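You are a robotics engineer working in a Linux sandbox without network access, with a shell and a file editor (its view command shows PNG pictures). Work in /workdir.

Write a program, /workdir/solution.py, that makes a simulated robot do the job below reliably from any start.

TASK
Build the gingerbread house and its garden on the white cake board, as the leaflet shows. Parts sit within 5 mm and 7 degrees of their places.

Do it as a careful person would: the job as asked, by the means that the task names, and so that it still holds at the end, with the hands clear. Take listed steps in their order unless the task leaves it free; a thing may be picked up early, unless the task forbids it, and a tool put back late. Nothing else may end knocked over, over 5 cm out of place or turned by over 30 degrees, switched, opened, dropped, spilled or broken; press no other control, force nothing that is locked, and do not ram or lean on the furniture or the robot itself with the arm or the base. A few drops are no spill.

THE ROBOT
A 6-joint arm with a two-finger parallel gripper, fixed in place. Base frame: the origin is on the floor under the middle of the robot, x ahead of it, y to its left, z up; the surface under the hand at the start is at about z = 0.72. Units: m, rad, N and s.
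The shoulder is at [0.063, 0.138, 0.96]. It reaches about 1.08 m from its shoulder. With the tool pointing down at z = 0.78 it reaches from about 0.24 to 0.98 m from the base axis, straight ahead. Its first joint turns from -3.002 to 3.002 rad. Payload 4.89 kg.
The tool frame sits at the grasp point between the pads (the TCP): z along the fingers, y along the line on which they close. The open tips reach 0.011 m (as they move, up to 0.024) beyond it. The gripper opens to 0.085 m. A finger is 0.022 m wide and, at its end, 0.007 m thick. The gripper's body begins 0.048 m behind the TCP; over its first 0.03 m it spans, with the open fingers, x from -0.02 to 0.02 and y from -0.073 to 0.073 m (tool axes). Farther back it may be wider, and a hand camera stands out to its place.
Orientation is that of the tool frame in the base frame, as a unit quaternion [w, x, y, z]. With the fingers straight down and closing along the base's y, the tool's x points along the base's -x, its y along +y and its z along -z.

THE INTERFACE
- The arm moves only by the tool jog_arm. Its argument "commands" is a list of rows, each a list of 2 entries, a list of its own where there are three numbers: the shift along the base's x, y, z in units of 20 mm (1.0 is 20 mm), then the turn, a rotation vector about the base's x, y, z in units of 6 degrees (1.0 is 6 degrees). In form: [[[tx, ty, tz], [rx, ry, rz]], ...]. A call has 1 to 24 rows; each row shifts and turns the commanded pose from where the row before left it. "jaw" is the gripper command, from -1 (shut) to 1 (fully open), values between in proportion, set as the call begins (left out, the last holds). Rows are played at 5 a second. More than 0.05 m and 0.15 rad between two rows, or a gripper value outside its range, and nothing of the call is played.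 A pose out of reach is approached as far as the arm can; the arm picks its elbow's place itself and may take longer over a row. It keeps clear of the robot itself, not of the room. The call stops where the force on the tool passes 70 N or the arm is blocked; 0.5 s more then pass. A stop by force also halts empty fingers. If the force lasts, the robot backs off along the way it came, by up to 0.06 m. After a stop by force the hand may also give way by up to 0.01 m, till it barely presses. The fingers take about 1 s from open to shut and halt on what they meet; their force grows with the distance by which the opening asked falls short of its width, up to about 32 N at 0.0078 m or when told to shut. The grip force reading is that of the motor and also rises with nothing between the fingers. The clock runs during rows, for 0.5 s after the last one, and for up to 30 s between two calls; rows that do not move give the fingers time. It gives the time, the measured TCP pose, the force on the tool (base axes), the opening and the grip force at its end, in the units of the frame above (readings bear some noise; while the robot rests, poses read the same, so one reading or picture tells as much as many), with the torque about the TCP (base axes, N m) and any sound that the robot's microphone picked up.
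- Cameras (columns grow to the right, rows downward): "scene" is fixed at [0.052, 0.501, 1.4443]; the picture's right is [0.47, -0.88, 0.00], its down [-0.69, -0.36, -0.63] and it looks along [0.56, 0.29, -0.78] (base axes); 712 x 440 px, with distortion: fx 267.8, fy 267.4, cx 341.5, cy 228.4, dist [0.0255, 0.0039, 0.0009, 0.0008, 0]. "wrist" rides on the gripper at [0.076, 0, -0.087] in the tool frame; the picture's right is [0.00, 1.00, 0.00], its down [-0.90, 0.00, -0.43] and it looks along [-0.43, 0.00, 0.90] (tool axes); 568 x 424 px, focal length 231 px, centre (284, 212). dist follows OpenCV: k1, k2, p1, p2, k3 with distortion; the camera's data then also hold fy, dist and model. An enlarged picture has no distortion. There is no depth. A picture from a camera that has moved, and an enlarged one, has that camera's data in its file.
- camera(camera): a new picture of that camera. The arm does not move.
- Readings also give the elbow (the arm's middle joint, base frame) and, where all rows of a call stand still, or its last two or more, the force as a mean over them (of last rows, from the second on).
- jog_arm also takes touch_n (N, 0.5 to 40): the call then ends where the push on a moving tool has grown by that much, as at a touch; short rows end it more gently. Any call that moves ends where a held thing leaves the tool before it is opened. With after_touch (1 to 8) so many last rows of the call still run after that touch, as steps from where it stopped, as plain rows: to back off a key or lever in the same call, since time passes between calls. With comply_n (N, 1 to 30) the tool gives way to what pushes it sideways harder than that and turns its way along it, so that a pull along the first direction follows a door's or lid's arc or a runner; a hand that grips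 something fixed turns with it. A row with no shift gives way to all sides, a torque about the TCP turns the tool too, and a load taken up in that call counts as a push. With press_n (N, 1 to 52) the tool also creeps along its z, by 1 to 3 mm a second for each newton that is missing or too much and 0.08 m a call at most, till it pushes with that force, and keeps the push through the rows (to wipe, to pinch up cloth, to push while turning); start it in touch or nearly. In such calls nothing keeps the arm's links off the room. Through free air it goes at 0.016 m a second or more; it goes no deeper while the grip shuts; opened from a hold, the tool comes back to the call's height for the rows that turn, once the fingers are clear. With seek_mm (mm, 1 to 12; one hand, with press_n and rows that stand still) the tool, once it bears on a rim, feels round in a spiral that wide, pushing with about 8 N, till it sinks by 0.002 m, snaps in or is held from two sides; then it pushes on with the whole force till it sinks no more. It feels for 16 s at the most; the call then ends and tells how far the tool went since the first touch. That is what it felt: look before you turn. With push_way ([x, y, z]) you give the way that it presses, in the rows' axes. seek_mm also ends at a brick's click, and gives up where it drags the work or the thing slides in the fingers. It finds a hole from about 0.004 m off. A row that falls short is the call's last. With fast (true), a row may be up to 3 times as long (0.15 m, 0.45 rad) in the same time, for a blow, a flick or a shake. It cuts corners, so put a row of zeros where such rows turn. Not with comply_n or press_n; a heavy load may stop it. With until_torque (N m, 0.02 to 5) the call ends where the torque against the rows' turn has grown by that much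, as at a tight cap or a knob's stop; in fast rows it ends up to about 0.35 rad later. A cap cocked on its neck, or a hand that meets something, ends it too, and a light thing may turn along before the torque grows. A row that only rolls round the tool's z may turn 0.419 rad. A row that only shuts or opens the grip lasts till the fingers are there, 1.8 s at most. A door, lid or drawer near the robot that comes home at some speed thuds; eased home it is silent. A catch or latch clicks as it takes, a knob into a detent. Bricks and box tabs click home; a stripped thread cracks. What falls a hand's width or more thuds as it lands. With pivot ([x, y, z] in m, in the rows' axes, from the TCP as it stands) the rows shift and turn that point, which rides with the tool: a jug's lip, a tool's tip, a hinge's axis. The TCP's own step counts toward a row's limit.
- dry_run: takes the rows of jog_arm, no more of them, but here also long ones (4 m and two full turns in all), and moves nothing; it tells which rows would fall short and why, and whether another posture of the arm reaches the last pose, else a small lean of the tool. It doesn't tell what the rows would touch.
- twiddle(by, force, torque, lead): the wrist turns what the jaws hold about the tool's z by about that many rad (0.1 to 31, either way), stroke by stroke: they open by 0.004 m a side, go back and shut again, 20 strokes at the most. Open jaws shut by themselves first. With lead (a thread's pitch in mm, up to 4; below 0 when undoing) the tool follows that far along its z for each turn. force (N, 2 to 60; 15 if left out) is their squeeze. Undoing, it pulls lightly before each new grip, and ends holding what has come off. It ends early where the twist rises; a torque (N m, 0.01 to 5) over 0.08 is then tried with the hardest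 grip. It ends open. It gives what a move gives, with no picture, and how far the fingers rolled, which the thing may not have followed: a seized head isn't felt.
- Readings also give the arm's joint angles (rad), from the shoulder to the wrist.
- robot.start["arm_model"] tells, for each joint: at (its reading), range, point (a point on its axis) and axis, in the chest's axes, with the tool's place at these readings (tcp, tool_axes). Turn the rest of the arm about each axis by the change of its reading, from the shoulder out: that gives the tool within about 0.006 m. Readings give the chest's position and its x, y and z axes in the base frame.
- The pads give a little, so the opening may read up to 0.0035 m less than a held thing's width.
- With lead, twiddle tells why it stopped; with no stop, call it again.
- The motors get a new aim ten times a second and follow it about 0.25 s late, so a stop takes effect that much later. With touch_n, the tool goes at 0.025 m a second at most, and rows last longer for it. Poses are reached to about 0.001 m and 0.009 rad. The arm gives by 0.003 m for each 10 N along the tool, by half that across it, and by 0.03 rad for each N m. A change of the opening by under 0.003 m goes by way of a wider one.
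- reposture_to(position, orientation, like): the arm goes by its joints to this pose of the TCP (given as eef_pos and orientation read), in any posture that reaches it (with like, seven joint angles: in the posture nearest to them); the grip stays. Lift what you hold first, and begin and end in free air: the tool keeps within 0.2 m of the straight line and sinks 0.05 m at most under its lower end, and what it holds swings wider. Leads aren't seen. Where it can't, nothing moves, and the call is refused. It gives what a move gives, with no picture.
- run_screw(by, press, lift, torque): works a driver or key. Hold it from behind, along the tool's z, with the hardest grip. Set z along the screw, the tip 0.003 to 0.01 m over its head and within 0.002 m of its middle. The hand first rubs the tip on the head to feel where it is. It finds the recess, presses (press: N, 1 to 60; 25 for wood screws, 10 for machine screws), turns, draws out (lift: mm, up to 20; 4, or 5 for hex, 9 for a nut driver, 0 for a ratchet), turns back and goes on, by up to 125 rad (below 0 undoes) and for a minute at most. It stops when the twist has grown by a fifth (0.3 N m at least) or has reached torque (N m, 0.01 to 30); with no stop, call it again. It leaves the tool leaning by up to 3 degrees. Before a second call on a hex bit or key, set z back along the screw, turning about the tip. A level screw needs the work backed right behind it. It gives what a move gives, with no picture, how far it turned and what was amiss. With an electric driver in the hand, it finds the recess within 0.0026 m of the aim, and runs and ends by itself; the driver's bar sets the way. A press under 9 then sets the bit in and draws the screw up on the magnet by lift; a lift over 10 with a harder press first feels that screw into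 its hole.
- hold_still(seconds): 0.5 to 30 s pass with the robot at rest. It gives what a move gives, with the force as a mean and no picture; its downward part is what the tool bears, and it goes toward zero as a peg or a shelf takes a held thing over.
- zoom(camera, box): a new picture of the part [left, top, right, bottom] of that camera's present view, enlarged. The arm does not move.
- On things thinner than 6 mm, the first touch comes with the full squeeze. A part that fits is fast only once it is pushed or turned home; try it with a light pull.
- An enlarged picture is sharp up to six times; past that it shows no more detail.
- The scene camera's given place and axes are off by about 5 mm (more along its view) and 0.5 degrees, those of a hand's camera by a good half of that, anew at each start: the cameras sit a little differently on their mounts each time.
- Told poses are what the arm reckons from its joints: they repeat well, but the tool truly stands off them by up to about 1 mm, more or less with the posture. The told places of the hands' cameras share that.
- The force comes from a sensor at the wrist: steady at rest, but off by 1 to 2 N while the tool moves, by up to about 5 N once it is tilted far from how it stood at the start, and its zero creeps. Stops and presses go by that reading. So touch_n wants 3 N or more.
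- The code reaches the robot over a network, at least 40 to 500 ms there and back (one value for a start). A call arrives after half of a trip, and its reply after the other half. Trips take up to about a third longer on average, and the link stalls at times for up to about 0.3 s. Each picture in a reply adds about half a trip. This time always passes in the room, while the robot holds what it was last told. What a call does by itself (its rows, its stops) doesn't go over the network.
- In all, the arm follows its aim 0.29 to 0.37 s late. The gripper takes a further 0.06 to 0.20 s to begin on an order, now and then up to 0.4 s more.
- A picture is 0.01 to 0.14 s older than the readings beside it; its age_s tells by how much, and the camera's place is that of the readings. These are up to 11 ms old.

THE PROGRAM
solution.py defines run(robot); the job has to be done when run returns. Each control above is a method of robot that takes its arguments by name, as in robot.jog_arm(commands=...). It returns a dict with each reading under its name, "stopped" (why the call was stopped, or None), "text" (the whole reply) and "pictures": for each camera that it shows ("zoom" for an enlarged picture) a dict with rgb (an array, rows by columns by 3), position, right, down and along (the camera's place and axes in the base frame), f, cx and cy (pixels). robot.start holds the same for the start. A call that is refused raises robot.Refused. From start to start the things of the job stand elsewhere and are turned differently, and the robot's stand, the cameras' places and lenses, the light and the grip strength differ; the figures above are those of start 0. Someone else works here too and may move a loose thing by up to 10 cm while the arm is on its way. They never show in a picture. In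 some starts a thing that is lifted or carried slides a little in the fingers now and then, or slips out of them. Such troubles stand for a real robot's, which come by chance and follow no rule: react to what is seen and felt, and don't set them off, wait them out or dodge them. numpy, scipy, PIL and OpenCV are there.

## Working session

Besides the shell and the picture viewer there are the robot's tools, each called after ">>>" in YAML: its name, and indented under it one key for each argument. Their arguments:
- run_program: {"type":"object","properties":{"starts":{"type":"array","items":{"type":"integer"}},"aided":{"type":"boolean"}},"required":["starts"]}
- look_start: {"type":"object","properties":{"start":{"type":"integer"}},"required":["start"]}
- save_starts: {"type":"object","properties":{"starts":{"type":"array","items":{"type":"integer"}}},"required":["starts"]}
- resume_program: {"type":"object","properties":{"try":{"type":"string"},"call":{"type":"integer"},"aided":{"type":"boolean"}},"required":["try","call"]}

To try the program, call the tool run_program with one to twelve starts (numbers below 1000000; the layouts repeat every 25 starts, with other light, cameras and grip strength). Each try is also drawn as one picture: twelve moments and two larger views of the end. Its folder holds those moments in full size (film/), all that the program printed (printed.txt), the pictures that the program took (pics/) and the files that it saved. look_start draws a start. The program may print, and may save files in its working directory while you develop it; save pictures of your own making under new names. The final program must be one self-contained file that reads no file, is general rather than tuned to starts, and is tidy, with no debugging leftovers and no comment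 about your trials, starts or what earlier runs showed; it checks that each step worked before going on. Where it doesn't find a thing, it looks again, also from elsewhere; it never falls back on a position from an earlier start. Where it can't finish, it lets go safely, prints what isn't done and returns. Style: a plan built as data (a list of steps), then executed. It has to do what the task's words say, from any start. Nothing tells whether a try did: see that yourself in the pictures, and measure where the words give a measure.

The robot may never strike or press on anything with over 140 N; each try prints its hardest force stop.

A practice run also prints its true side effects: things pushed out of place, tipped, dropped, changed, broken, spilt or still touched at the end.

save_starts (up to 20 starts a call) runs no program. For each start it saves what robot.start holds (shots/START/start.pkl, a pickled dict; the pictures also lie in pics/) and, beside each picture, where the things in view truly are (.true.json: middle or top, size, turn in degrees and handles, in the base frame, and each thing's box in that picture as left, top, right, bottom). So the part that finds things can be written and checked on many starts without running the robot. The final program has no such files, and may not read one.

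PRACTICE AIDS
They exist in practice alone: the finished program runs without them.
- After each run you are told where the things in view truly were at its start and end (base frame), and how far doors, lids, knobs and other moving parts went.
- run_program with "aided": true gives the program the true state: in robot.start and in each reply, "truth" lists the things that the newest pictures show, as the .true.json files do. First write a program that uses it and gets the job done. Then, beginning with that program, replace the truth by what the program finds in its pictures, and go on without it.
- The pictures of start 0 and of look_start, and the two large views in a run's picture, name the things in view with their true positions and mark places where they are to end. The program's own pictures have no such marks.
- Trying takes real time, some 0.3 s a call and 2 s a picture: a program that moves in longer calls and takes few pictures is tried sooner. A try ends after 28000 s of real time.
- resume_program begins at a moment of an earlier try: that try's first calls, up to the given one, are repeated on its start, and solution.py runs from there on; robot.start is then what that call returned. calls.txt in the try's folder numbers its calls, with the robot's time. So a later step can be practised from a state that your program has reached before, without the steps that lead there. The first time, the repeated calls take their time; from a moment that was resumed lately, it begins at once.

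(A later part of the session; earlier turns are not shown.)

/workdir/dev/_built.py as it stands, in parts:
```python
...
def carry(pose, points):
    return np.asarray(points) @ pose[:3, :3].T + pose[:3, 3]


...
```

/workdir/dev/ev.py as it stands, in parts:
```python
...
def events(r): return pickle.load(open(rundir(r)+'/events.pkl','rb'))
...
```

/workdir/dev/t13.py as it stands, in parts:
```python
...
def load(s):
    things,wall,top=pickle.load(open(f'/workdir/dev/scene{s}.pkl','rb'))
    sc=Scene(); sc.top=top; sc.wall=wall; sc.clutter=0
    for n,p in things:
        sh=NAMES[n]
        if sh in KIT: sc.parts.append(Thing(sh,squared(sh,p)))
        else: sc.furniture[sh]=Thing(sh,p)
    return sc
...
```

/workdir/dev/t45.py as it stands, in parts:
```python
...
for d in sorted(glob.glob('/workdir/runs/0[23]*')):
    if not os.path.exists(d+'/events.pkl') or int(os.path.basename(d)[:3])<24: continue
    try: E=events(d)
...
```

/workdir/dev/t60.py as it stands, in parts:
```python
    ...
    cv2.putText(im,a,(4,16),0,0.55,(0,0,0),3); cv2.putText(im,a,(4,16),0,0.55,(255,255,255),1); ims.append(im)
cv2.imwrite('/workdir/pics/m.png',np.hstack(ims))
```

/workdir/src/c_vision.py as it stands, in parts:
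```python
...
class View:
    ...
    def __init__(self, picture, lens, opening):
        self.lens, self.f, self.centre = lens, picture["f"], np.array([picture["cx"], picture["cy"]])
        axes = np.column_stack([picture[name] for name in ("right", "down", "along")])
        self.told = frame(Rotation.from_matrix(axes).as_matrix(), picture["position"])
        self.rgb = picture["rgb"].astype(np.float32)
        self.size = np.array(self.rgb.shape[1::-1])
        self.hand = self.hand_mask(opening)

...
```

View /workdir/pics/ends0.png

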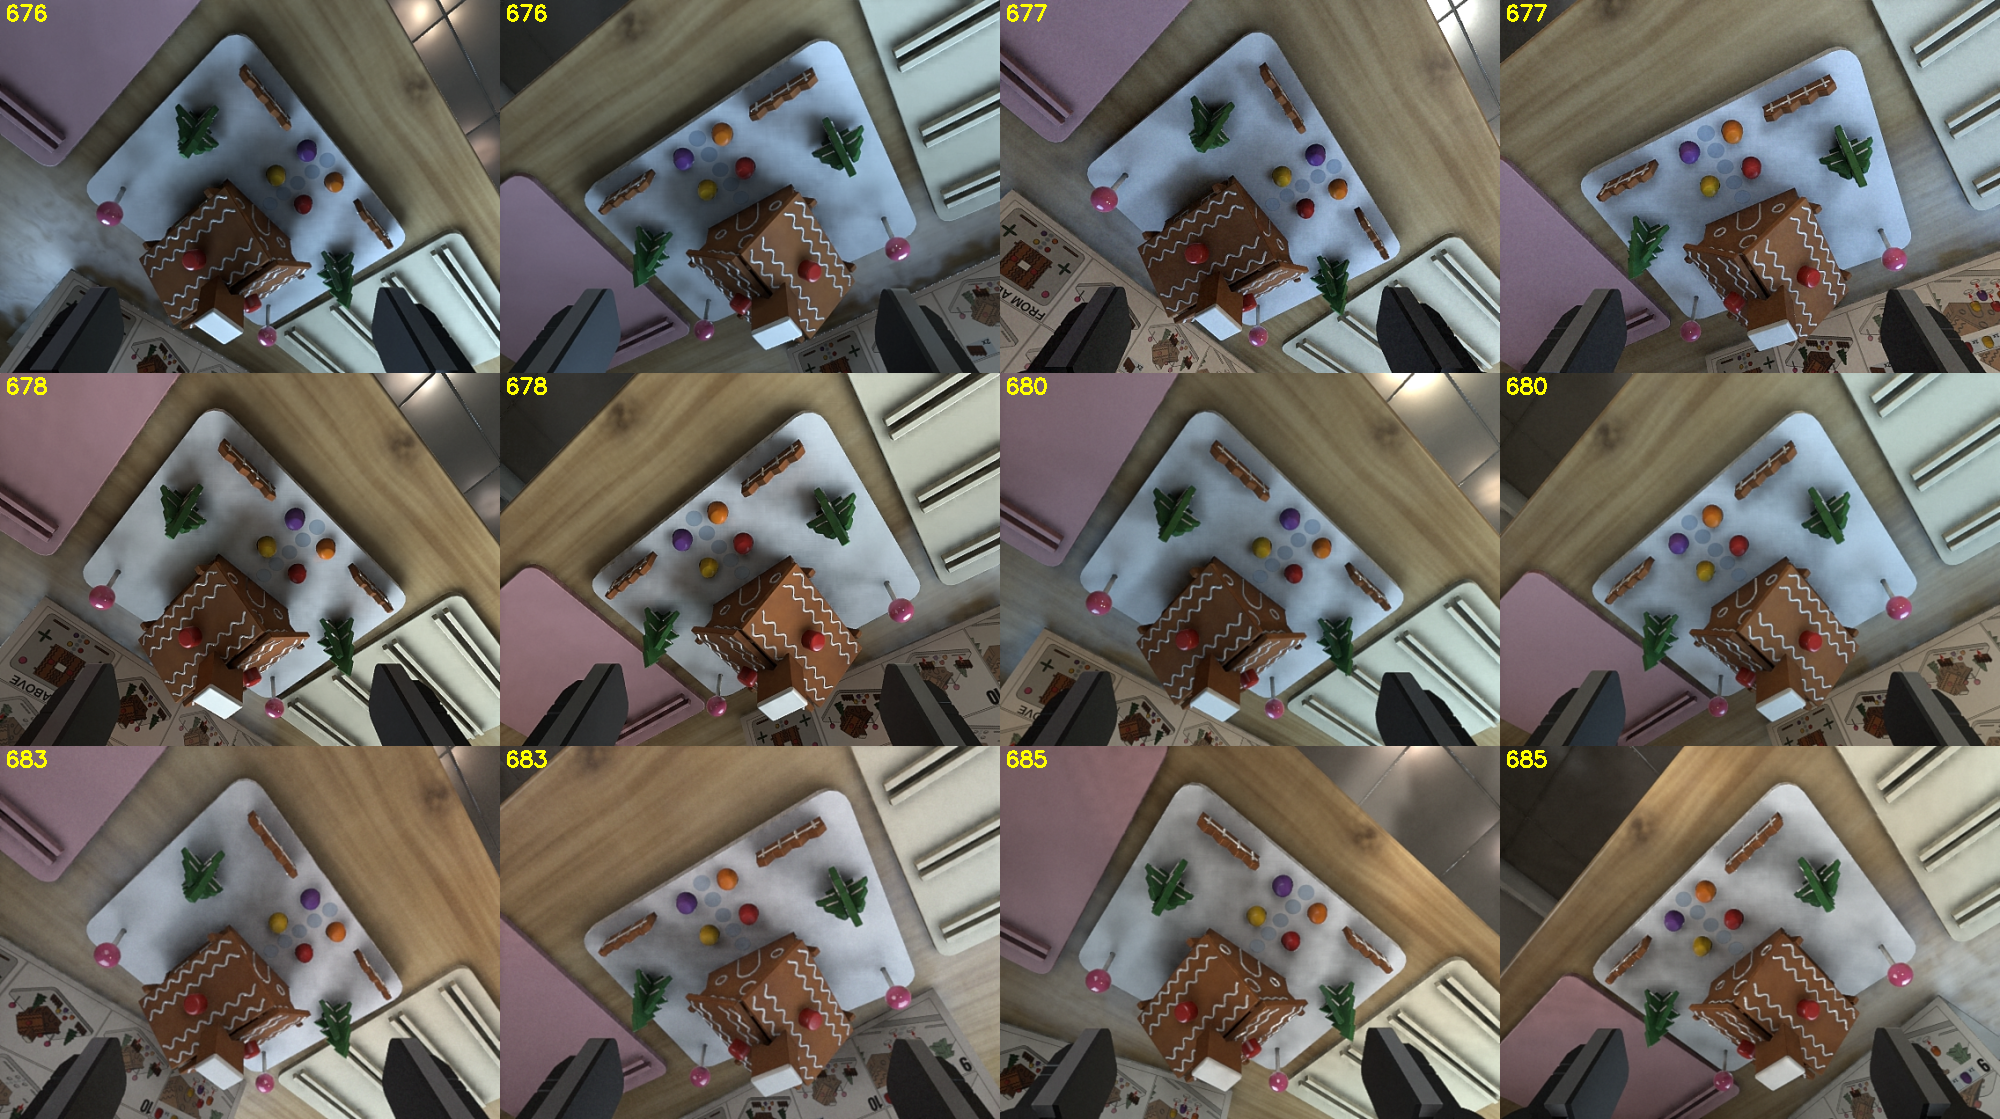

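View /workdir/pics/ends1.png

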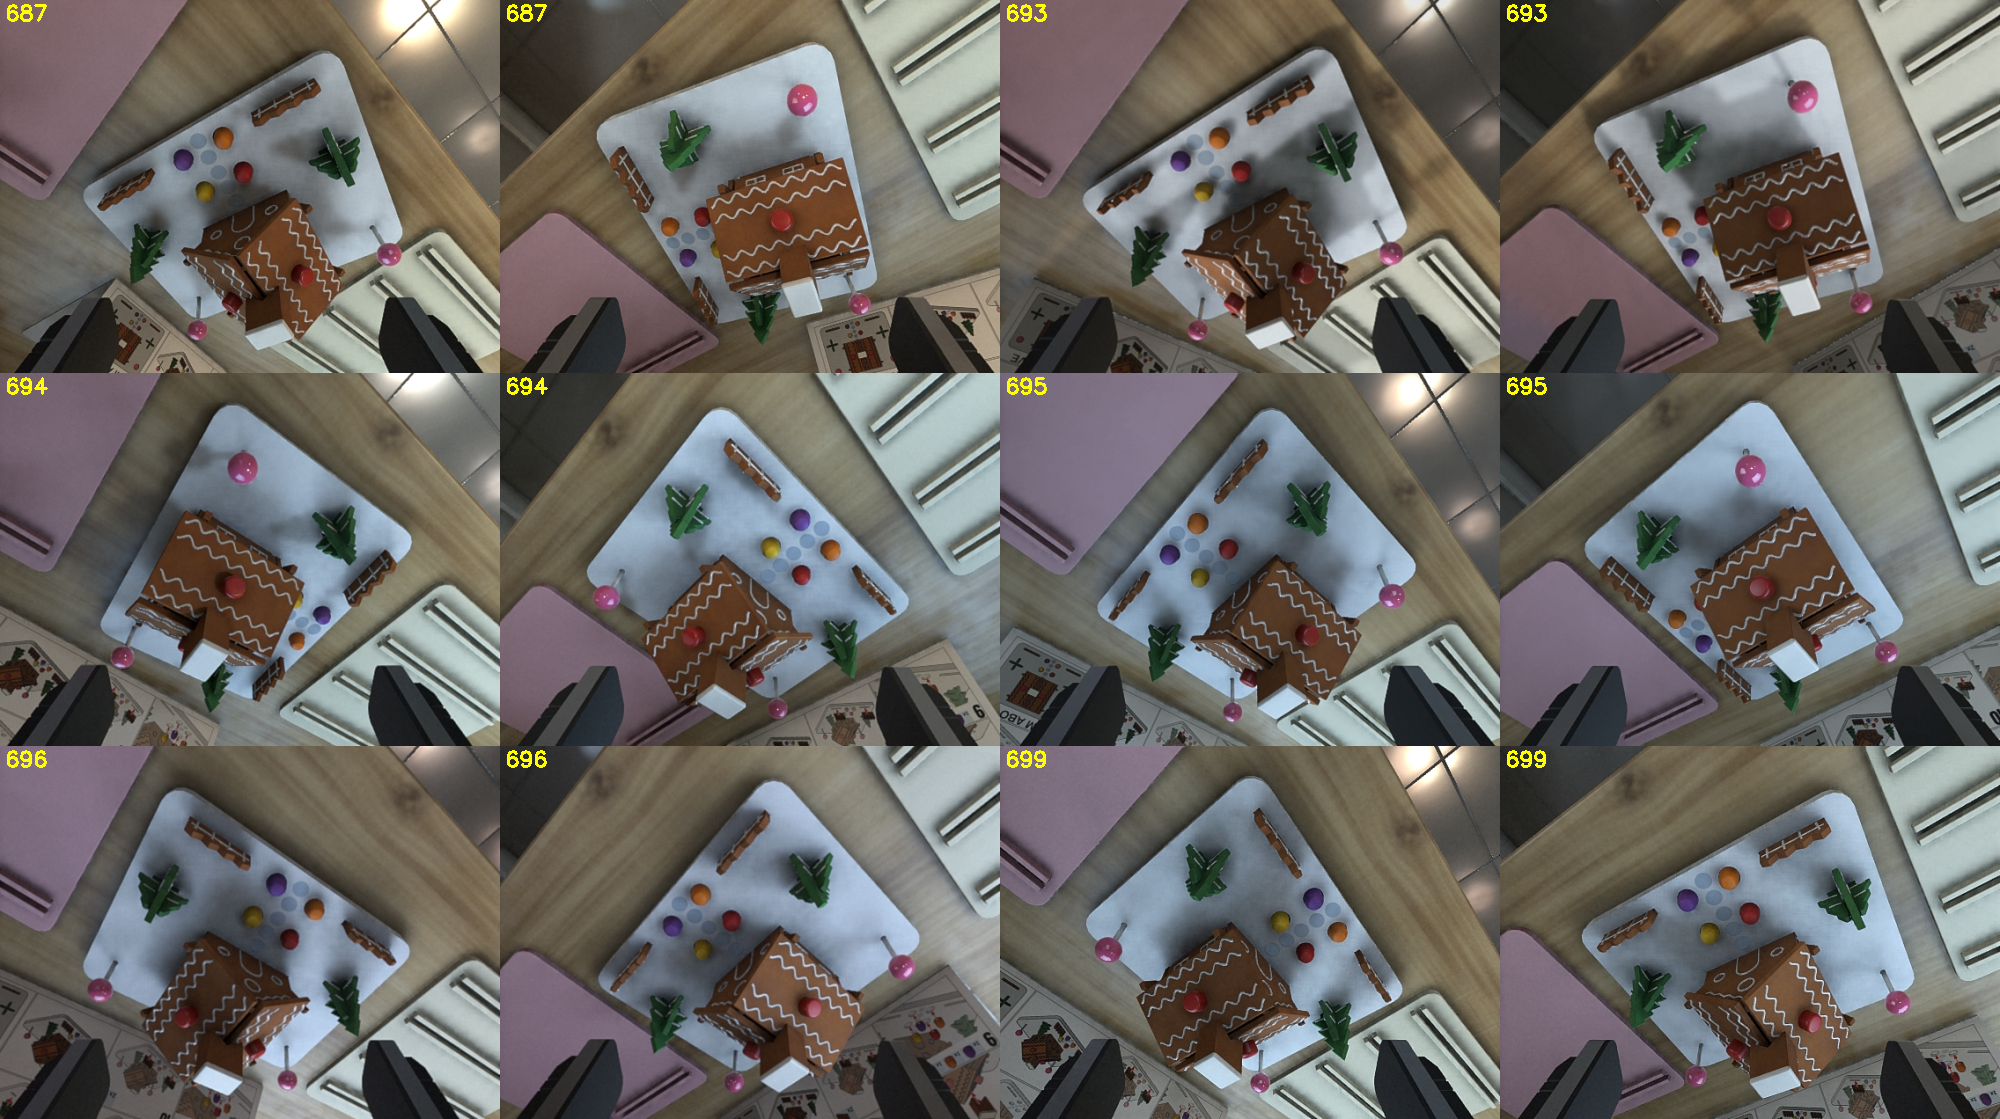

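```bash
cd /workdir; ls pics | head -100; ls pics | wc -l; ls . ; ls runs | head -30
```

```text
a.png
ends0.png
ends1.png
m.png
m1.png
m2.png
m3.png
scenes0.png
scenes1.png
scenes2.png
10
dev
old
pics
runs
shots
show_truth.py
solution.py
src
start0
002_start1
004_start0
005_start0
006_start0
007_start0
008_start25
008_start26
008_start27
008_start28
008_start29
008_start30
008_start31
008_start32
008_start33
009_start0
010_start0
011_start0
012_start0
013_start0
014_start34
014_start37
014_start39
014_start42
014_start43
014_start44
014_start45
014_start47
015_start50
016_start100
016_start50
```

```bash
cd /workdir; ls runs/002_start1/pics runs/004_start0/pics | head -60; ls runs/008_start25/pics | head -40
```

```text
runs/002_start1/pics:
000_scene.json
000_scene.png
000_wrist.json
000_wrist.png

runs/004_start0/pics:
000_scene.json
000_scene.png
000_wrist.json
000_wrist.png
003_wrist.json
003_wrist.png
004_zoom.json
004_zoom.png
006_zoom.json
006_zoom.png
007_zoom.json
007_zoom.png
008_zoom.json
008_zoom.png
009_zoom.json
009_zoom.png
010_zoom.json
010_zoom.png
011_zoom.json
011_zoom.png
012_zoom.json
012_zoom.png
013_zoom.json
013_zoom.png
000_scene.json
000_scene.png
000_wrist.json
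000_wrist.png
003_wrist.json
003_wrist.png
006_zoom.json
006_zoom.png
008_zoom.json
008_zoom.png
011_zoom.json
011_zoom.png
013_zoom.json
013_zoom.png
015_zoom.json
015_zoom.png
018_zoom.json
018_zoom.png
```

```bash
cd /workdir; python3 - <<'EOF'
import cv2,numpy as np
ims=[cv2.imread(f'runs/004_start0/pics/{n:03d}_zoom.png') for n in (6,7,8,9,10,11,12,13,4)]
print([i.shape for i in ims])
ims=[cv2.resize(i,(640,478)) for i in ims]
cv2.imwrite('pics/leaf.png',np.vstack([np.hstack(ims[i:i+3]) for i in (0,3,6)]))
EOF
```

```text
[(424, 568, 3), (424, 568, 3), (424, 568, 3), (424, 568, 3), (424, 568, 3), (424, 568, 3), (424, 568, 3), (424, 568, 3), (424, 568, 3)]
```

View /workdir/pics/leaf.png

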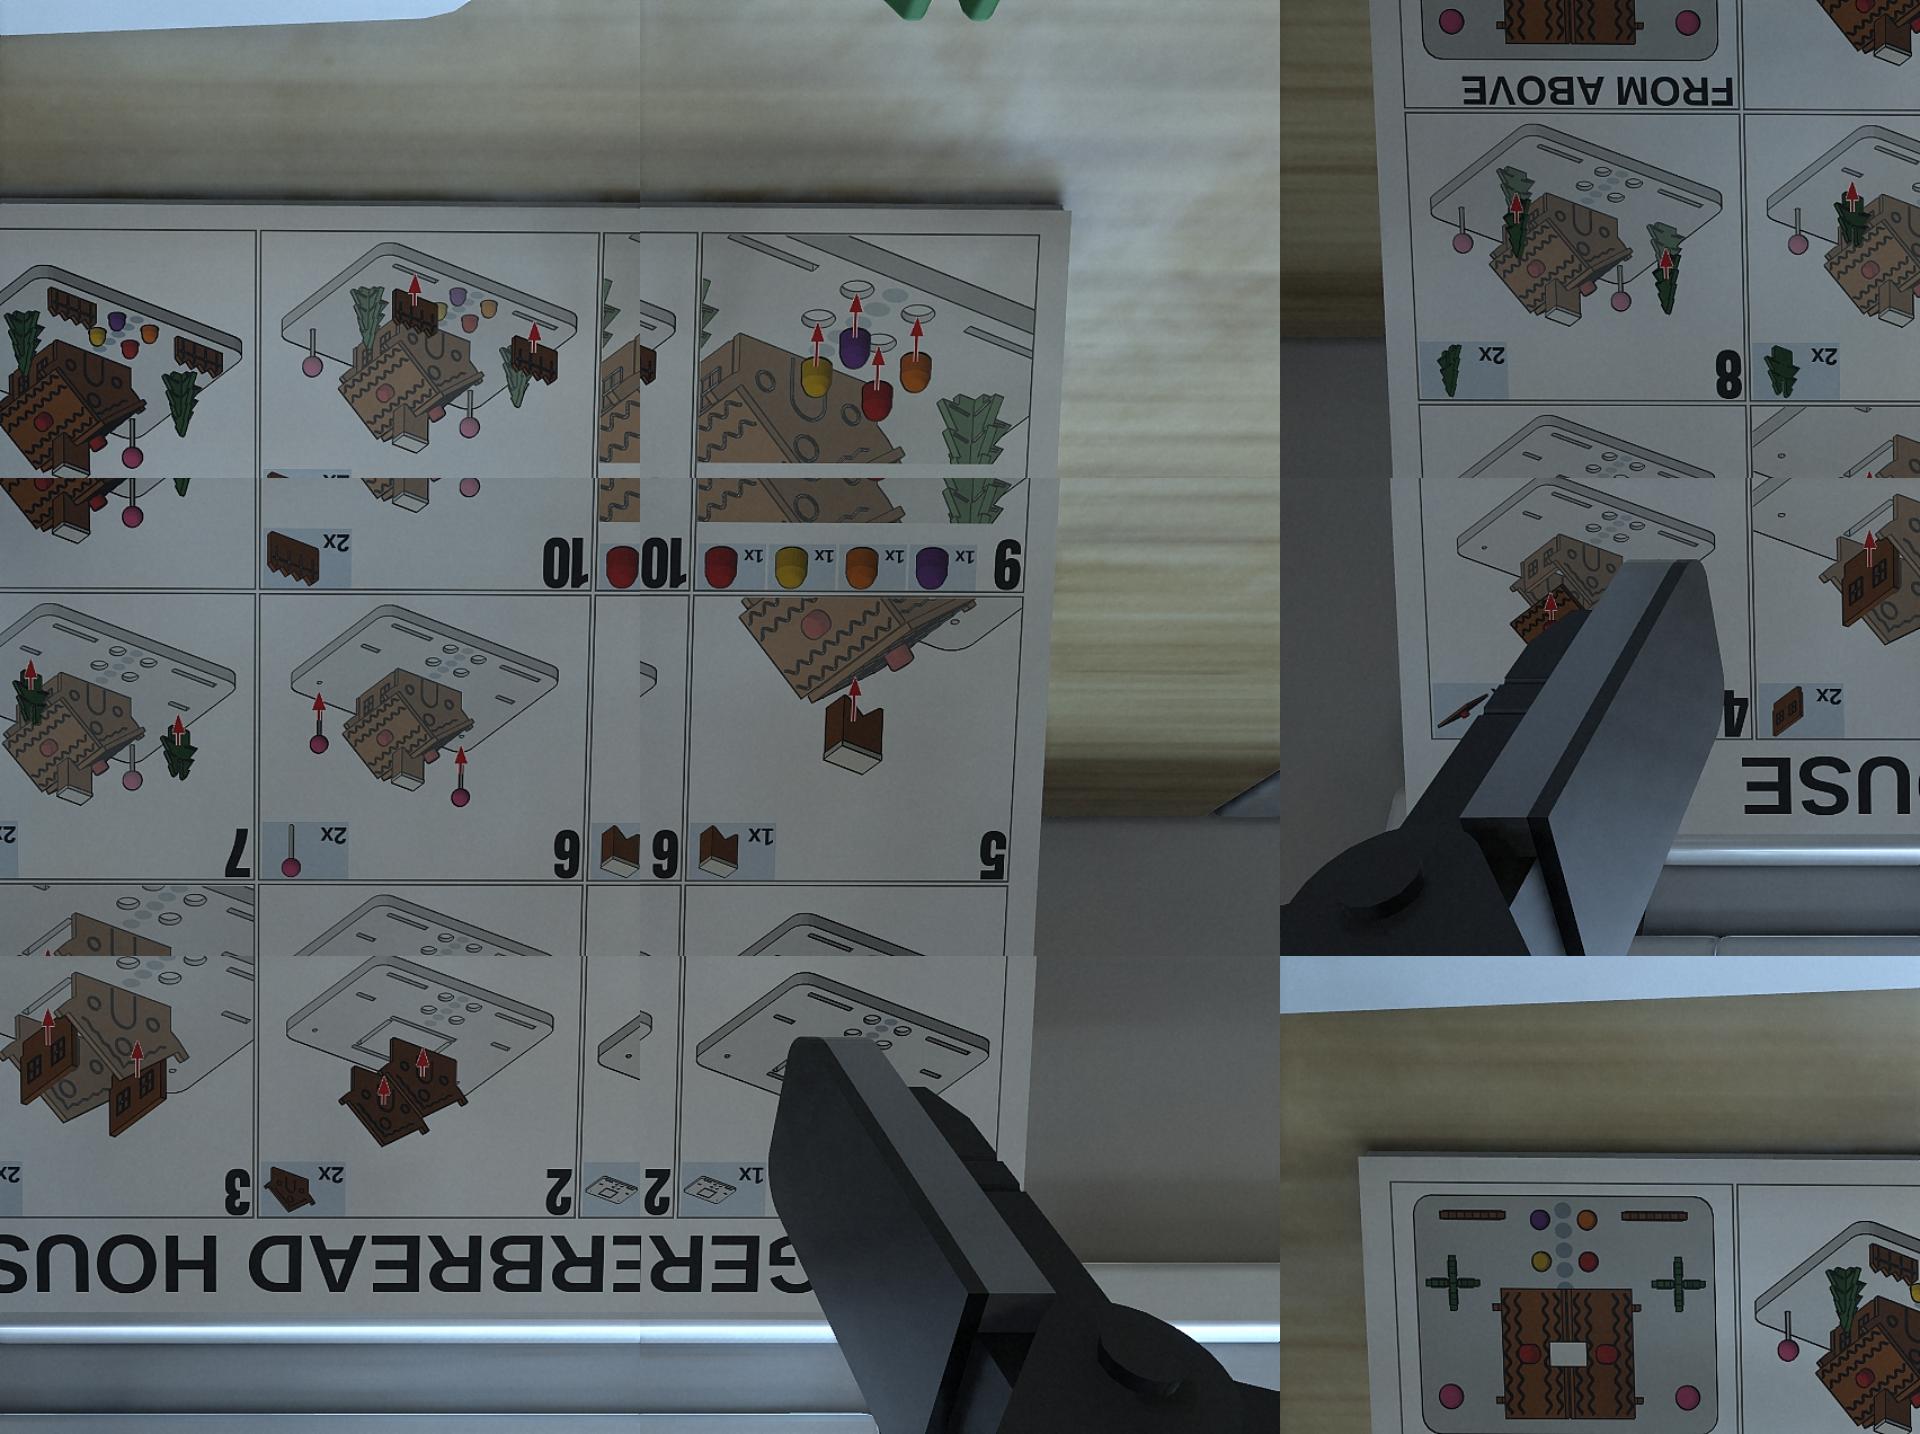

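```bash
cd /workdir/dev; cat lib.py | head -70
```

```text
import glob,sys,os
sys.path.insert(0,'/workdir/dev')
_src=''.join(open(p).read() for p in sorted(glob.glob('/workdir/src/*.py')))
if not os.path.exists('/workdir/dev/_built.py') or open('/workdir/dev/_built.py').read()!=_src:
    open('/tmp/_b%d.py'%os.getpid(),'w').write(_src); import shutil; shutil.copy('/tmp/_b%d.py'%os.getpid(),'/workdir/dev/_b%d.tmp'%os.getpid()); os.replace('/workdir/dev/_b%d.tmp'%os.getpid(),'/workdir/dev/_built.py')
from _built import *
import vis,json,time
def overlay(view,marks_or_none,pose,solids=None,gain=1.4,z=2):
    im=cv2.resize(np.clip(view.rgb[:,:,::-1]*gain,0,255).astype(np.uint8),None,fx=z,fy=z,interpolation=cv2.INTER_LINEAR)
    for c in cv2.findContours(view.hand,cv2.RETR_LIST,cv2.CHAIN_APPROX_NONE)[0]: cv2.polylines(im,[c*z],True,(255,128,0),1)
    for m in marks_or_none:
        u=view.project(carry(pose,m.points)); e=m.errors(pose)
        for p,w,ee in zip(u,m.weights,e):
            cv2.circle(im,(int(p[0]*z),int(p[1]*z)),1,(0,255,0) if w>0 and abs(ee)<1.2 else (0,255,255) if w>0 else (0,0,255),-1)
    return im
def show(T): return (T[:3,3]*1e3).round(2).tolist(), np.degrees(Rotation.from_matrix(T[:3,:3]).as_euler('xyz')).round(2).tolist()
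```

```bash
cd /workdir/dev; cat > t61.py <<'EOF'
from lib import *
import pickle
runs={}
for r in sorted(glob.glob('/workdir/runs/0[123]*_start*')):
    if os.path.exists(r+'/events.pkl') and int(os.path.basename(r)[:3])>=20: runs[int(r.split('start')[-1])%25]=r
tiles=[]
for lay in range(25):
    tile=np.zeros((300,330,3),np.uint8)
    if lay in runs:
        r=runs[lay]; ev=[e for e in pickle.load(open(r+'/events.pkl','rb')) if e['kind']=='survey'][0]
        L=[p for n,p,s in ev['things'] if n=='leaflet']
        if L:
            L=L[0]; xs,zs=np.meshgrid(np.linspace(0.095,0.215,330),np.linspace(0.11,0.0,300))
            P=carry(L,np.stack([xs,xs*0-0.002,zs],-1)); best=0
            for j in glob.glob(r+'/pics/*.json'):
                if 'scene' in j or 'true' in j: continue
                d=json.load(open(j)); R=np.column_stack([d[k] for k in('right','down','along')])
                s=(P-np.array(d['position']))@R
                if s[...,2].min()<0.05: continue
                u=np.stack([d['cx']+d['f']*s[...,0]/s[...,2],d['cy']+d['f']*s[...,1]/s[...,2]],-1)
                c=u[100:280,60:270]
                if c.min()<0 or c[...,0].max()>568 or c[...,1].max()>330: continue
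                area=cv2.contourArea(np.float32([c[0,0],c[0,-1],c[-1,-1],c[-1,0]]))
                if area>best and int(os.path.basename(j)[:3])<120:
                    best=area; im=cv2.remap(cv2.imread(j[:-5]+'.png'),np.float32(u[...,0]-.5),np.float32(u[...,1]-.5),cv2.INTER_CUBIC)
                    tile=np.clip(im*(190/np.percentile(im.reshape(-1,3),80,axis=0)),0,255).astype(np.uint8)
    cv2.putText(tile,str(lay),(5,20),0,0.7,(0,0,255),2); tiles.append(tile)
cv2.imwrite('/workdir/pics/m.png',np.vstack([np.hstack(tiles[i:i+5]) for i in range(0,25,5)]))
print({k:os.path.basename(v) for k,v in sorted(runs.items())})
EOF
python3 t61.py
```

```text
{0: '030_start0', 1: '034_start676', 2: '034_start677', 3: '034_start678', 4: '033_start654', 5: '034_start680', 6: '031_start631', 7: '031_start632', 8: '034_start683', 9: '031_start634', 10: '034_start685', 11: '031_start636', 12: '034_start687', 13: '033_start663', 14: '028_start614', 15: '032_start665', 16: '032_start666', 17: '028_start617', 18: '034_start693', 19: '034_start694', 20: '034_start695', 21: '034_start696', 22: '031_start647', 23: '032_start673', 24: '034_start699'}
```

View /workdir/pics/m.png

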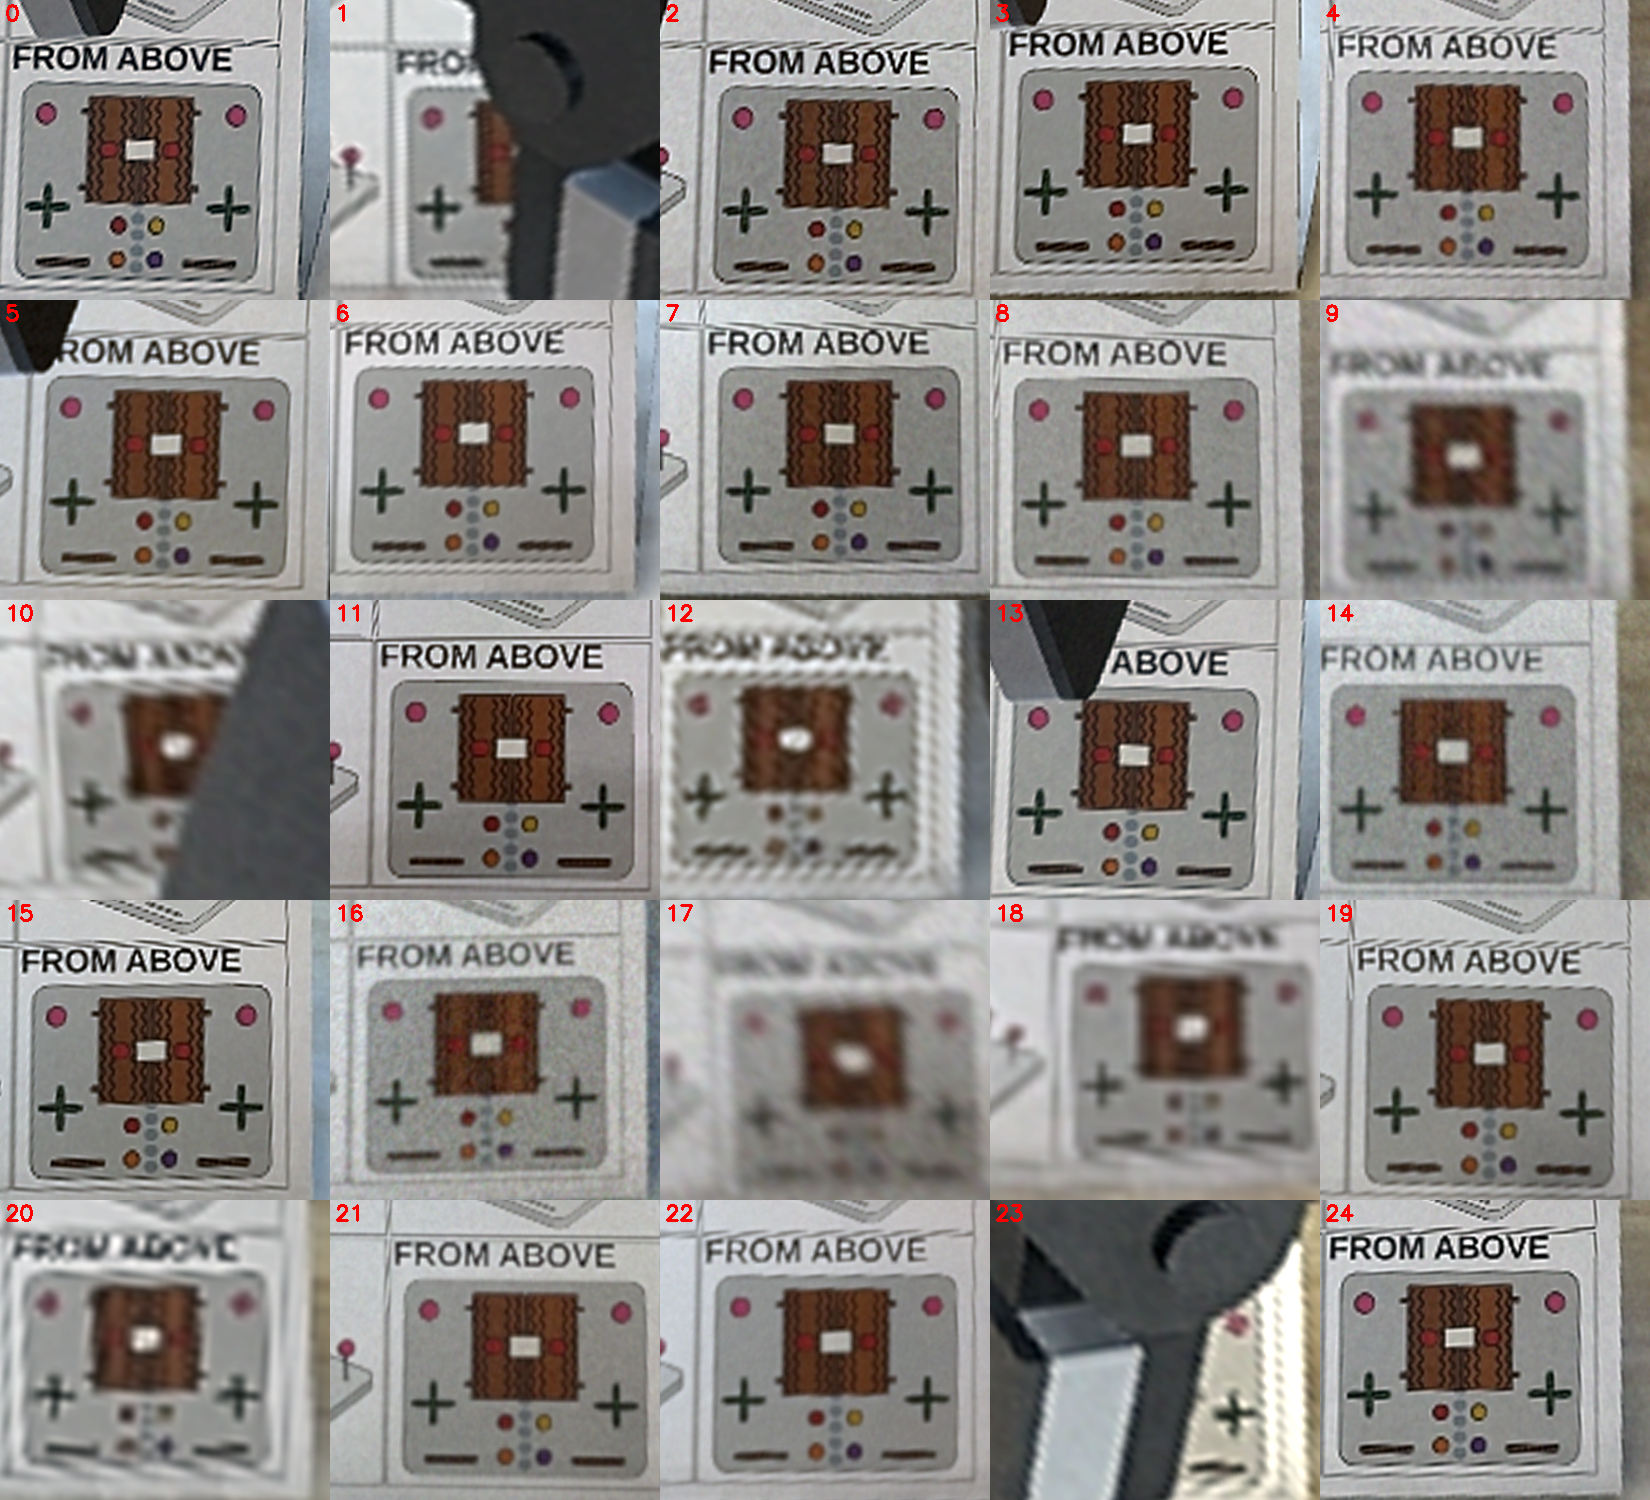

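```bash
cd /workdir/dev; python3 st.py 032 wall | cut -c1-200 | grep -v smooth; echo; python3 st.py 031 wall | cut -c1-200 | grep -v smooth; echo; grep -n -A45 "STEP right wall c152" ../runs/034_start693/log.txt | cut -c1-170
```

```text
652 c141 L wall 10>10 L153(-0.7 0.1 18.3|-0.0 0.3 0.1) @2.6 T 0.4/0.3
662 c113 R wall 10>10 L126(-1.1 -0.4 -0.0|-0.0 -0.0 0.1) X14.9 @15.5 X15.5 @15.0 X15.0 @0.9 T 0.9/0.3
665 c91 L wall 10>10 L103(-0.2 -0.3 -0.0|0.0 0.0 -0.1) @4.7 X4.7 @1.7 T 1.0/0.3
665 c130 R wall 10>10 L142(-0.6 -0.3 6.3|-0.0 1.5 -0.1) @1.4 T 0.8/0.2
668 c82 L wall 10>10 L94(-0.4 0.8 3.6|0.0 0.0 0.0) @1.5 T 1.1/0.4
668 c109 R wall 10>10 L122(0.4 0.9 0.1|0.0 0.0 -0.3) @51.8 X51.8 X11.8 X12.5 @1.5 T 1.2/0.2
670 c113 R wall 10>10 L126(0.5 0.2 0.0|-0.0 0.0 0.0) @52.4 X52.4 @52.3 X52.3 @51.3 X51.3 @49.5 X49.5 @48.5 X48.5 steerT X56.6 @45.3 X45.3 @36.6 X36.6 @28.0 X28.0 TR: its part would not go into its pla
670 c201 R wall TR: its part was not where it had been
671 c111 R wall 10>10 L123(0.0 0.1 0.0|-0.0 0.0 0.1) @51.9 X51.9 @1.0 T 1.0/0.2
674 c92 L wall 10>10 L104(0.4 0.3 0.0|-0.0 0.0 0.0) @46.3 X46.3 @1.2 T 0.9/0.2

628 c126 R wall 10>10 L138(0.4 0.1 0.0|-0.0 0.0 0.1) @5.2 X5.2 @2.0 T 2.6/0.6
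631 c122 R wall 10>10 L134(0.2 0.1 -0.0|-0.0 0.0 0.3) @53.8 X53.8 @0.9 T 0.9/0.2
635 c145 R wall 10>10 L157(-0.5 -1.0 -0.0|-0.0 0.0 -0.5) @49.5 X49.5 @1.3 T 1.4/0.4
644 c91 L wall 10>10 L104(-0.3 0.1 3.3|-0.0 0.6 0.0) @53.7 X53.7 @2.5 T 0.9/0.3
647 c114 R wall 10>10 L127(0.1 0.4 0.1|0.0 0.0 -0.1) @53.7 X53.7 @3.0 T 0.4/0.3

86:STEP right wall c152 t341 real 620
87-   refit c154 wall merit 0.94 fill 1.00 n 90/92 moved [0.32, -0.06, 0.23] [0.0, 0.1, -0.2]
88-   plan cpu 2.4 from [177.0, 678.0, 758.0] up 1.00 lean 10>10 cost 0.33 hold [-2.7, 0.0, 61.2] [180.0, -10.0, 0.0] 
89-   refit c158 wall merit 0.97 fill 1.00 n 152/153 moved [-1.01, -0.56, 0.02] [-0.4, 0.4, -0.2]
90-      c161 t362 follow 1 {'jaw': 4.5} z 788.8 F [-0.9, 0.6, 1.3] open 5.9 sq 8.0 
91-   load c165 share 1.00 n 44 grip pt [-0.27, -0.34, 0.01] turn(tool) [0.0, 0.0, -0.1] foot(world) [-0.15, -0.39, -0.06]
92-   board c165 share 0.99 n 226 [-0.2, -0.01, -0.16] [-0.0, -0.0, 0.0] True
93-   load c167 share 1.00 n 60 grip pt [-0.02, -0.07, 0.02] turn(tool) [-0.0, 0.0, 0.1] foot(world) [-0.06, -0.05, -0.02]
94-   board c167 share 1.00 n 120 [-0.09, -0.28, 0.02] [0.0, -0.0, -0.0] True
95-   steer c171 n 4 miss [0.23, -0.22, 0.08] yaw -0.11 F [-0.4, -0.6, -0.2] 
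96-   lower c172 TOUCH at [-2.0, -0.2, 53.0] F [0.4, 0.5, 3.0] sq 7.4
97-   TUCK False h 53.0 F [0.4, 0.5, 3.0]
98-   load c175 share 1.00 n 55 grip pt [-0.09, -0.05, -0.0] turn(tool) [-0.0, 0.0, 0.0] foot(world) [-0.0, -0.1, -0.01]
99-   board c175 share 0.96 n 118 [-0.11, -0.01, 0.05] [0.0, -0.0, 0.0] True
100-   steer c180 n 5 miss [-0.54, 0.31, 0.07] yaw -0.33 F [-0.4, -0.0, 0.1] 
101-   lower c181 free at [-3.0, 0.2, 52.7] F [0.3, 0.9, 2.4] sq 7.4
102-   lower c182 free at [0.3, 0.1, 52.3] F [0.5, -0.4, 0.9] sq 7.3
103-   lower c183 TOUCH at [1.2, 0.7, 51.7] F [0.8, 0.3, 1.3] sq 7.2
104-   TUCK False h 51.7 F [0.8, 0.3, 1.3]
105-   load c186 share 1.00 n 58 grip pt [-0.25, -0.06, -0.24] turn(tool) [-0.0, -0.9, 0.0] foot(world) [0.44, -0.91, 0.17]
106-   board c186 share 0.99 n 117 [0.18, 0.11, -0.03] [-0.0, 0.0, -0.0] True
107-   steer c191 n 5 miss [-0.21, 0.4, 0.21] yaw -0.05 F [-0.4, -0.3, -0.2] 
108-   lower c192 TOUCH at [-2.8, 0.7, 51.9] F [-0.1, 0.1, 2.3] sq 7.1
109-   TUCK False h 51.9 F [-0.1, 0.1, 2.3]
110-   load c195 share 1.00 n 57 grip pt [0.01, -0.03, 0.05] turn(tool) [-0.0, 0.0, 0.1] foot(world) [-0.05, -0.0, -0.05]
111-   board c195 share 0.99 n 140 [-0.24, 0.09, 0.18] [0.0, -0.0, 0.0] True
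112-   steer c199 n 4 miss [0.29, 0.01, 0.22] yaw -0.17 F [-0.5, -0.2, -0.1] 
113-   lower c200 TOUCH at [-2.3, 0.3, 52.2] F [-0.1, 0.4, 2.8] sq 7.7
114-   TUCK False h 52.2 F [-0.1, 0.4, 2.8]
115-   load c203 share 1.00 n 57 grip pt [-0.18, 0.04, -0.01] turn(tool) [0.0, -0.0, -0.0] foot(world) [0.12, -0.13, -0.03]
116-   board c203 share 0.96 n 132 [0.06, -0.06, -0.09] [-0.0, 0.0, -0.0] True
117-   steer c208 n 5 miss [0.33, -0.34, 0.3] yaw -0.13 F [-0.8, 0.1, 0.4] 
118-   lower c209 TOUCH at [-2.6, 0.5, 51.8] F [-0.4, 0.1, 2.6] sq 7.2
119-   TUCK False h 51.8 F [-0.4, 0.1, 2.6]
120-   TROUBLE Trouble its part would not go into its place
121-   PUTBACK c211
122-   load c214 share 0.88 n 58 grip pt [0.59, 0.04, -0.01] turn(tool) [0.0, -1.5, 0.0] foot(world) [-0.45, 0.44, 0.13]
123-   steer c219 n 5 miss [-0.14, 0.49, -0.32] yaw -0.10 F [-1.5, 0.2, 1.1] 
124-   lower c220 TOUCH at [-0.1, 0.5, 9.2] F [-1.5, -0.4, 1.2] sq 7.7
125-   steer c222 n 1 miss [0.0, -0.17, 0.5] yaw -0.10 F [-1.6, 0.2, 0.6] 
126-   lower c223 TOUCH at [0.8, -0.2, 8.3] F [-0.8, 0.6, 0.6] sq 7.0
127-   steer c227 n 3 miss [-0.26, -0.04, 0.0] yaw -0.10 F [-1.4, 0.4, 0.9] 
128-   lower c228 free at [-0.9, -0.6, 6.3] F [-0.8, 1.1, 1.4] sq 7.3
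129-   lower c229 TOUCH at [-1.1, -0.7, 0.2] F [-1.6, 0.6, 1.3] sq 8.0
130-   FEEL True h 0.2
131-STEP right wall c231 t491 real 836
```

```bash
cd /workdir/dev; cat ev.py; python3 ev.py 693 165 167 175 186 195 203
```

```text
"""ev.py RUN call [call...] : overlays of the fits at those calls"""
from lib import *
import pickle,sys,glob
from PIL import Image
NAMES={s.name:s for s in list(KIT)+[BOARD,RACK,MAT,LEAFLET]}
def rundir(r): return r if os.path.isdir(r) else sorted(glob.glob(f'/workdir/runs/{r}' if '_' in r else f'/workdir/runs/*_start{r}'))[-1]
def events(r): return pickle.load(open(rundir(r)+'/events.pkl','rb'))
def scene_of(e):
    sc=Scene(); sc.top=e['top']; sc.wall=e['wall']; sc.clutter=0
    for n,p,placed in e['things']:
        sh=NAMES[n]
        if sh in KIT: sc.parts.append(Thing(sh,p,{True:'placed',False:'loose'}.get(placed,placed)))
        else: sc.furniture[sh]=Thing(sh,p)
    return sc
def lens_of(e):
    l=Lens(); l.seat,l.mount,l.white=e['seat'],e['mount'],e['white']; return l
@lru_cache(None)
def picfiles(d):
    calls=[int(l.split()[0]) for l in open(d+'/calls.txt') if l.split()[-1] in ('zoom','camera')]
    files=sorted((f for f in glob.glob(d+'/pics/*.png') if not os.path.basename(f).startswith('000_')),key=lambda f:int(os.path.basename(f).split('_')[0]))
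    if len(calls)!=len(files): print('pictures',len(files),'calls',len(calls))
    return dict(zip(calls,files))
def view_of(r,call,lens,opening=0.085):
    p=picfiles(rundir(r))[call]; d=json.load(open(p[:-4]+'.json'))
    d['rgb']=np.array(Image.open(p).convert('RGB')); v=View(d,lens,opening); v.call=call; return v
def nearest(E,call): 
    return min(E,key=lambda e:abs(e['calls']-call))
def outline(im,v,shape,pose,col,z=1):
    eye=carry(inverse(pose),v.pose[:3,3])
    for s in shape.solids:
        a,b=s.rim(eye)
        for p,q in zip(v.project(carry(pose,a)),v.project(carry(pose,b))):
            cv2.line(im,tuple(np.clip(p*z*8,-3e4,3e4).astype(int)),tuple(np.clip(q*z*8,-3e4,3e4).astype(int)),col,1,cv2.LINE_AA,3)
def bright(v): return float(np.clip(150/np.percentile(v.rgb.mean(2),75),1,3))
def picture(r,call,E=None,z=1):
    E=E or events(r); es=[e for e in E if any(c==call for c,_ in e.get('views',[]))]
    e=es[0] if es else nearest(E,call); op=dict(e.get('views',[])).get(call,0.085)
    v=view_of(r,call,lens_of(e),op); sc=scene_of(e); marks=[]; pose=np.eye(4)
    if es and 'name' in e:
        sh=NAMES[e['name']]; pose=e['fitted']; th=next((t for t in sc.parts if np.allclose(t.pose,e['prior'])),None)
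        marks=outline_marks(v,sh.solids,pose,2.5,sc.hidden(v,th) if th else v.hand,floor_under(sc,th) if th else -np.inf)
    im=overlay(v,marks,pose,gain=bright(v),z=z)
    if es and 'name' in e and len(sum([list(m.weights) for m in marks],[]))<25: outline(im,v,sh,pose,(255,0,255),z)
    cv2.putText(im,str(call),(4,16),0,0.55,(0,0,0),3); cv2.putText(im,str(call),(4,16),0,0.55,(255,255,255),1)
    return im
if __name__=='__main__':
    r=sys.argv[1]; E=events(r); ims=[picture(r,int(c),E) for c in sys.argv[2:]]
    vis.mosaic(ims,'/workdir/pics/m.png',2 if len(ims) in (2,4) else 3,True,scale=1 if len(ims)<=4 else 0.8)
```

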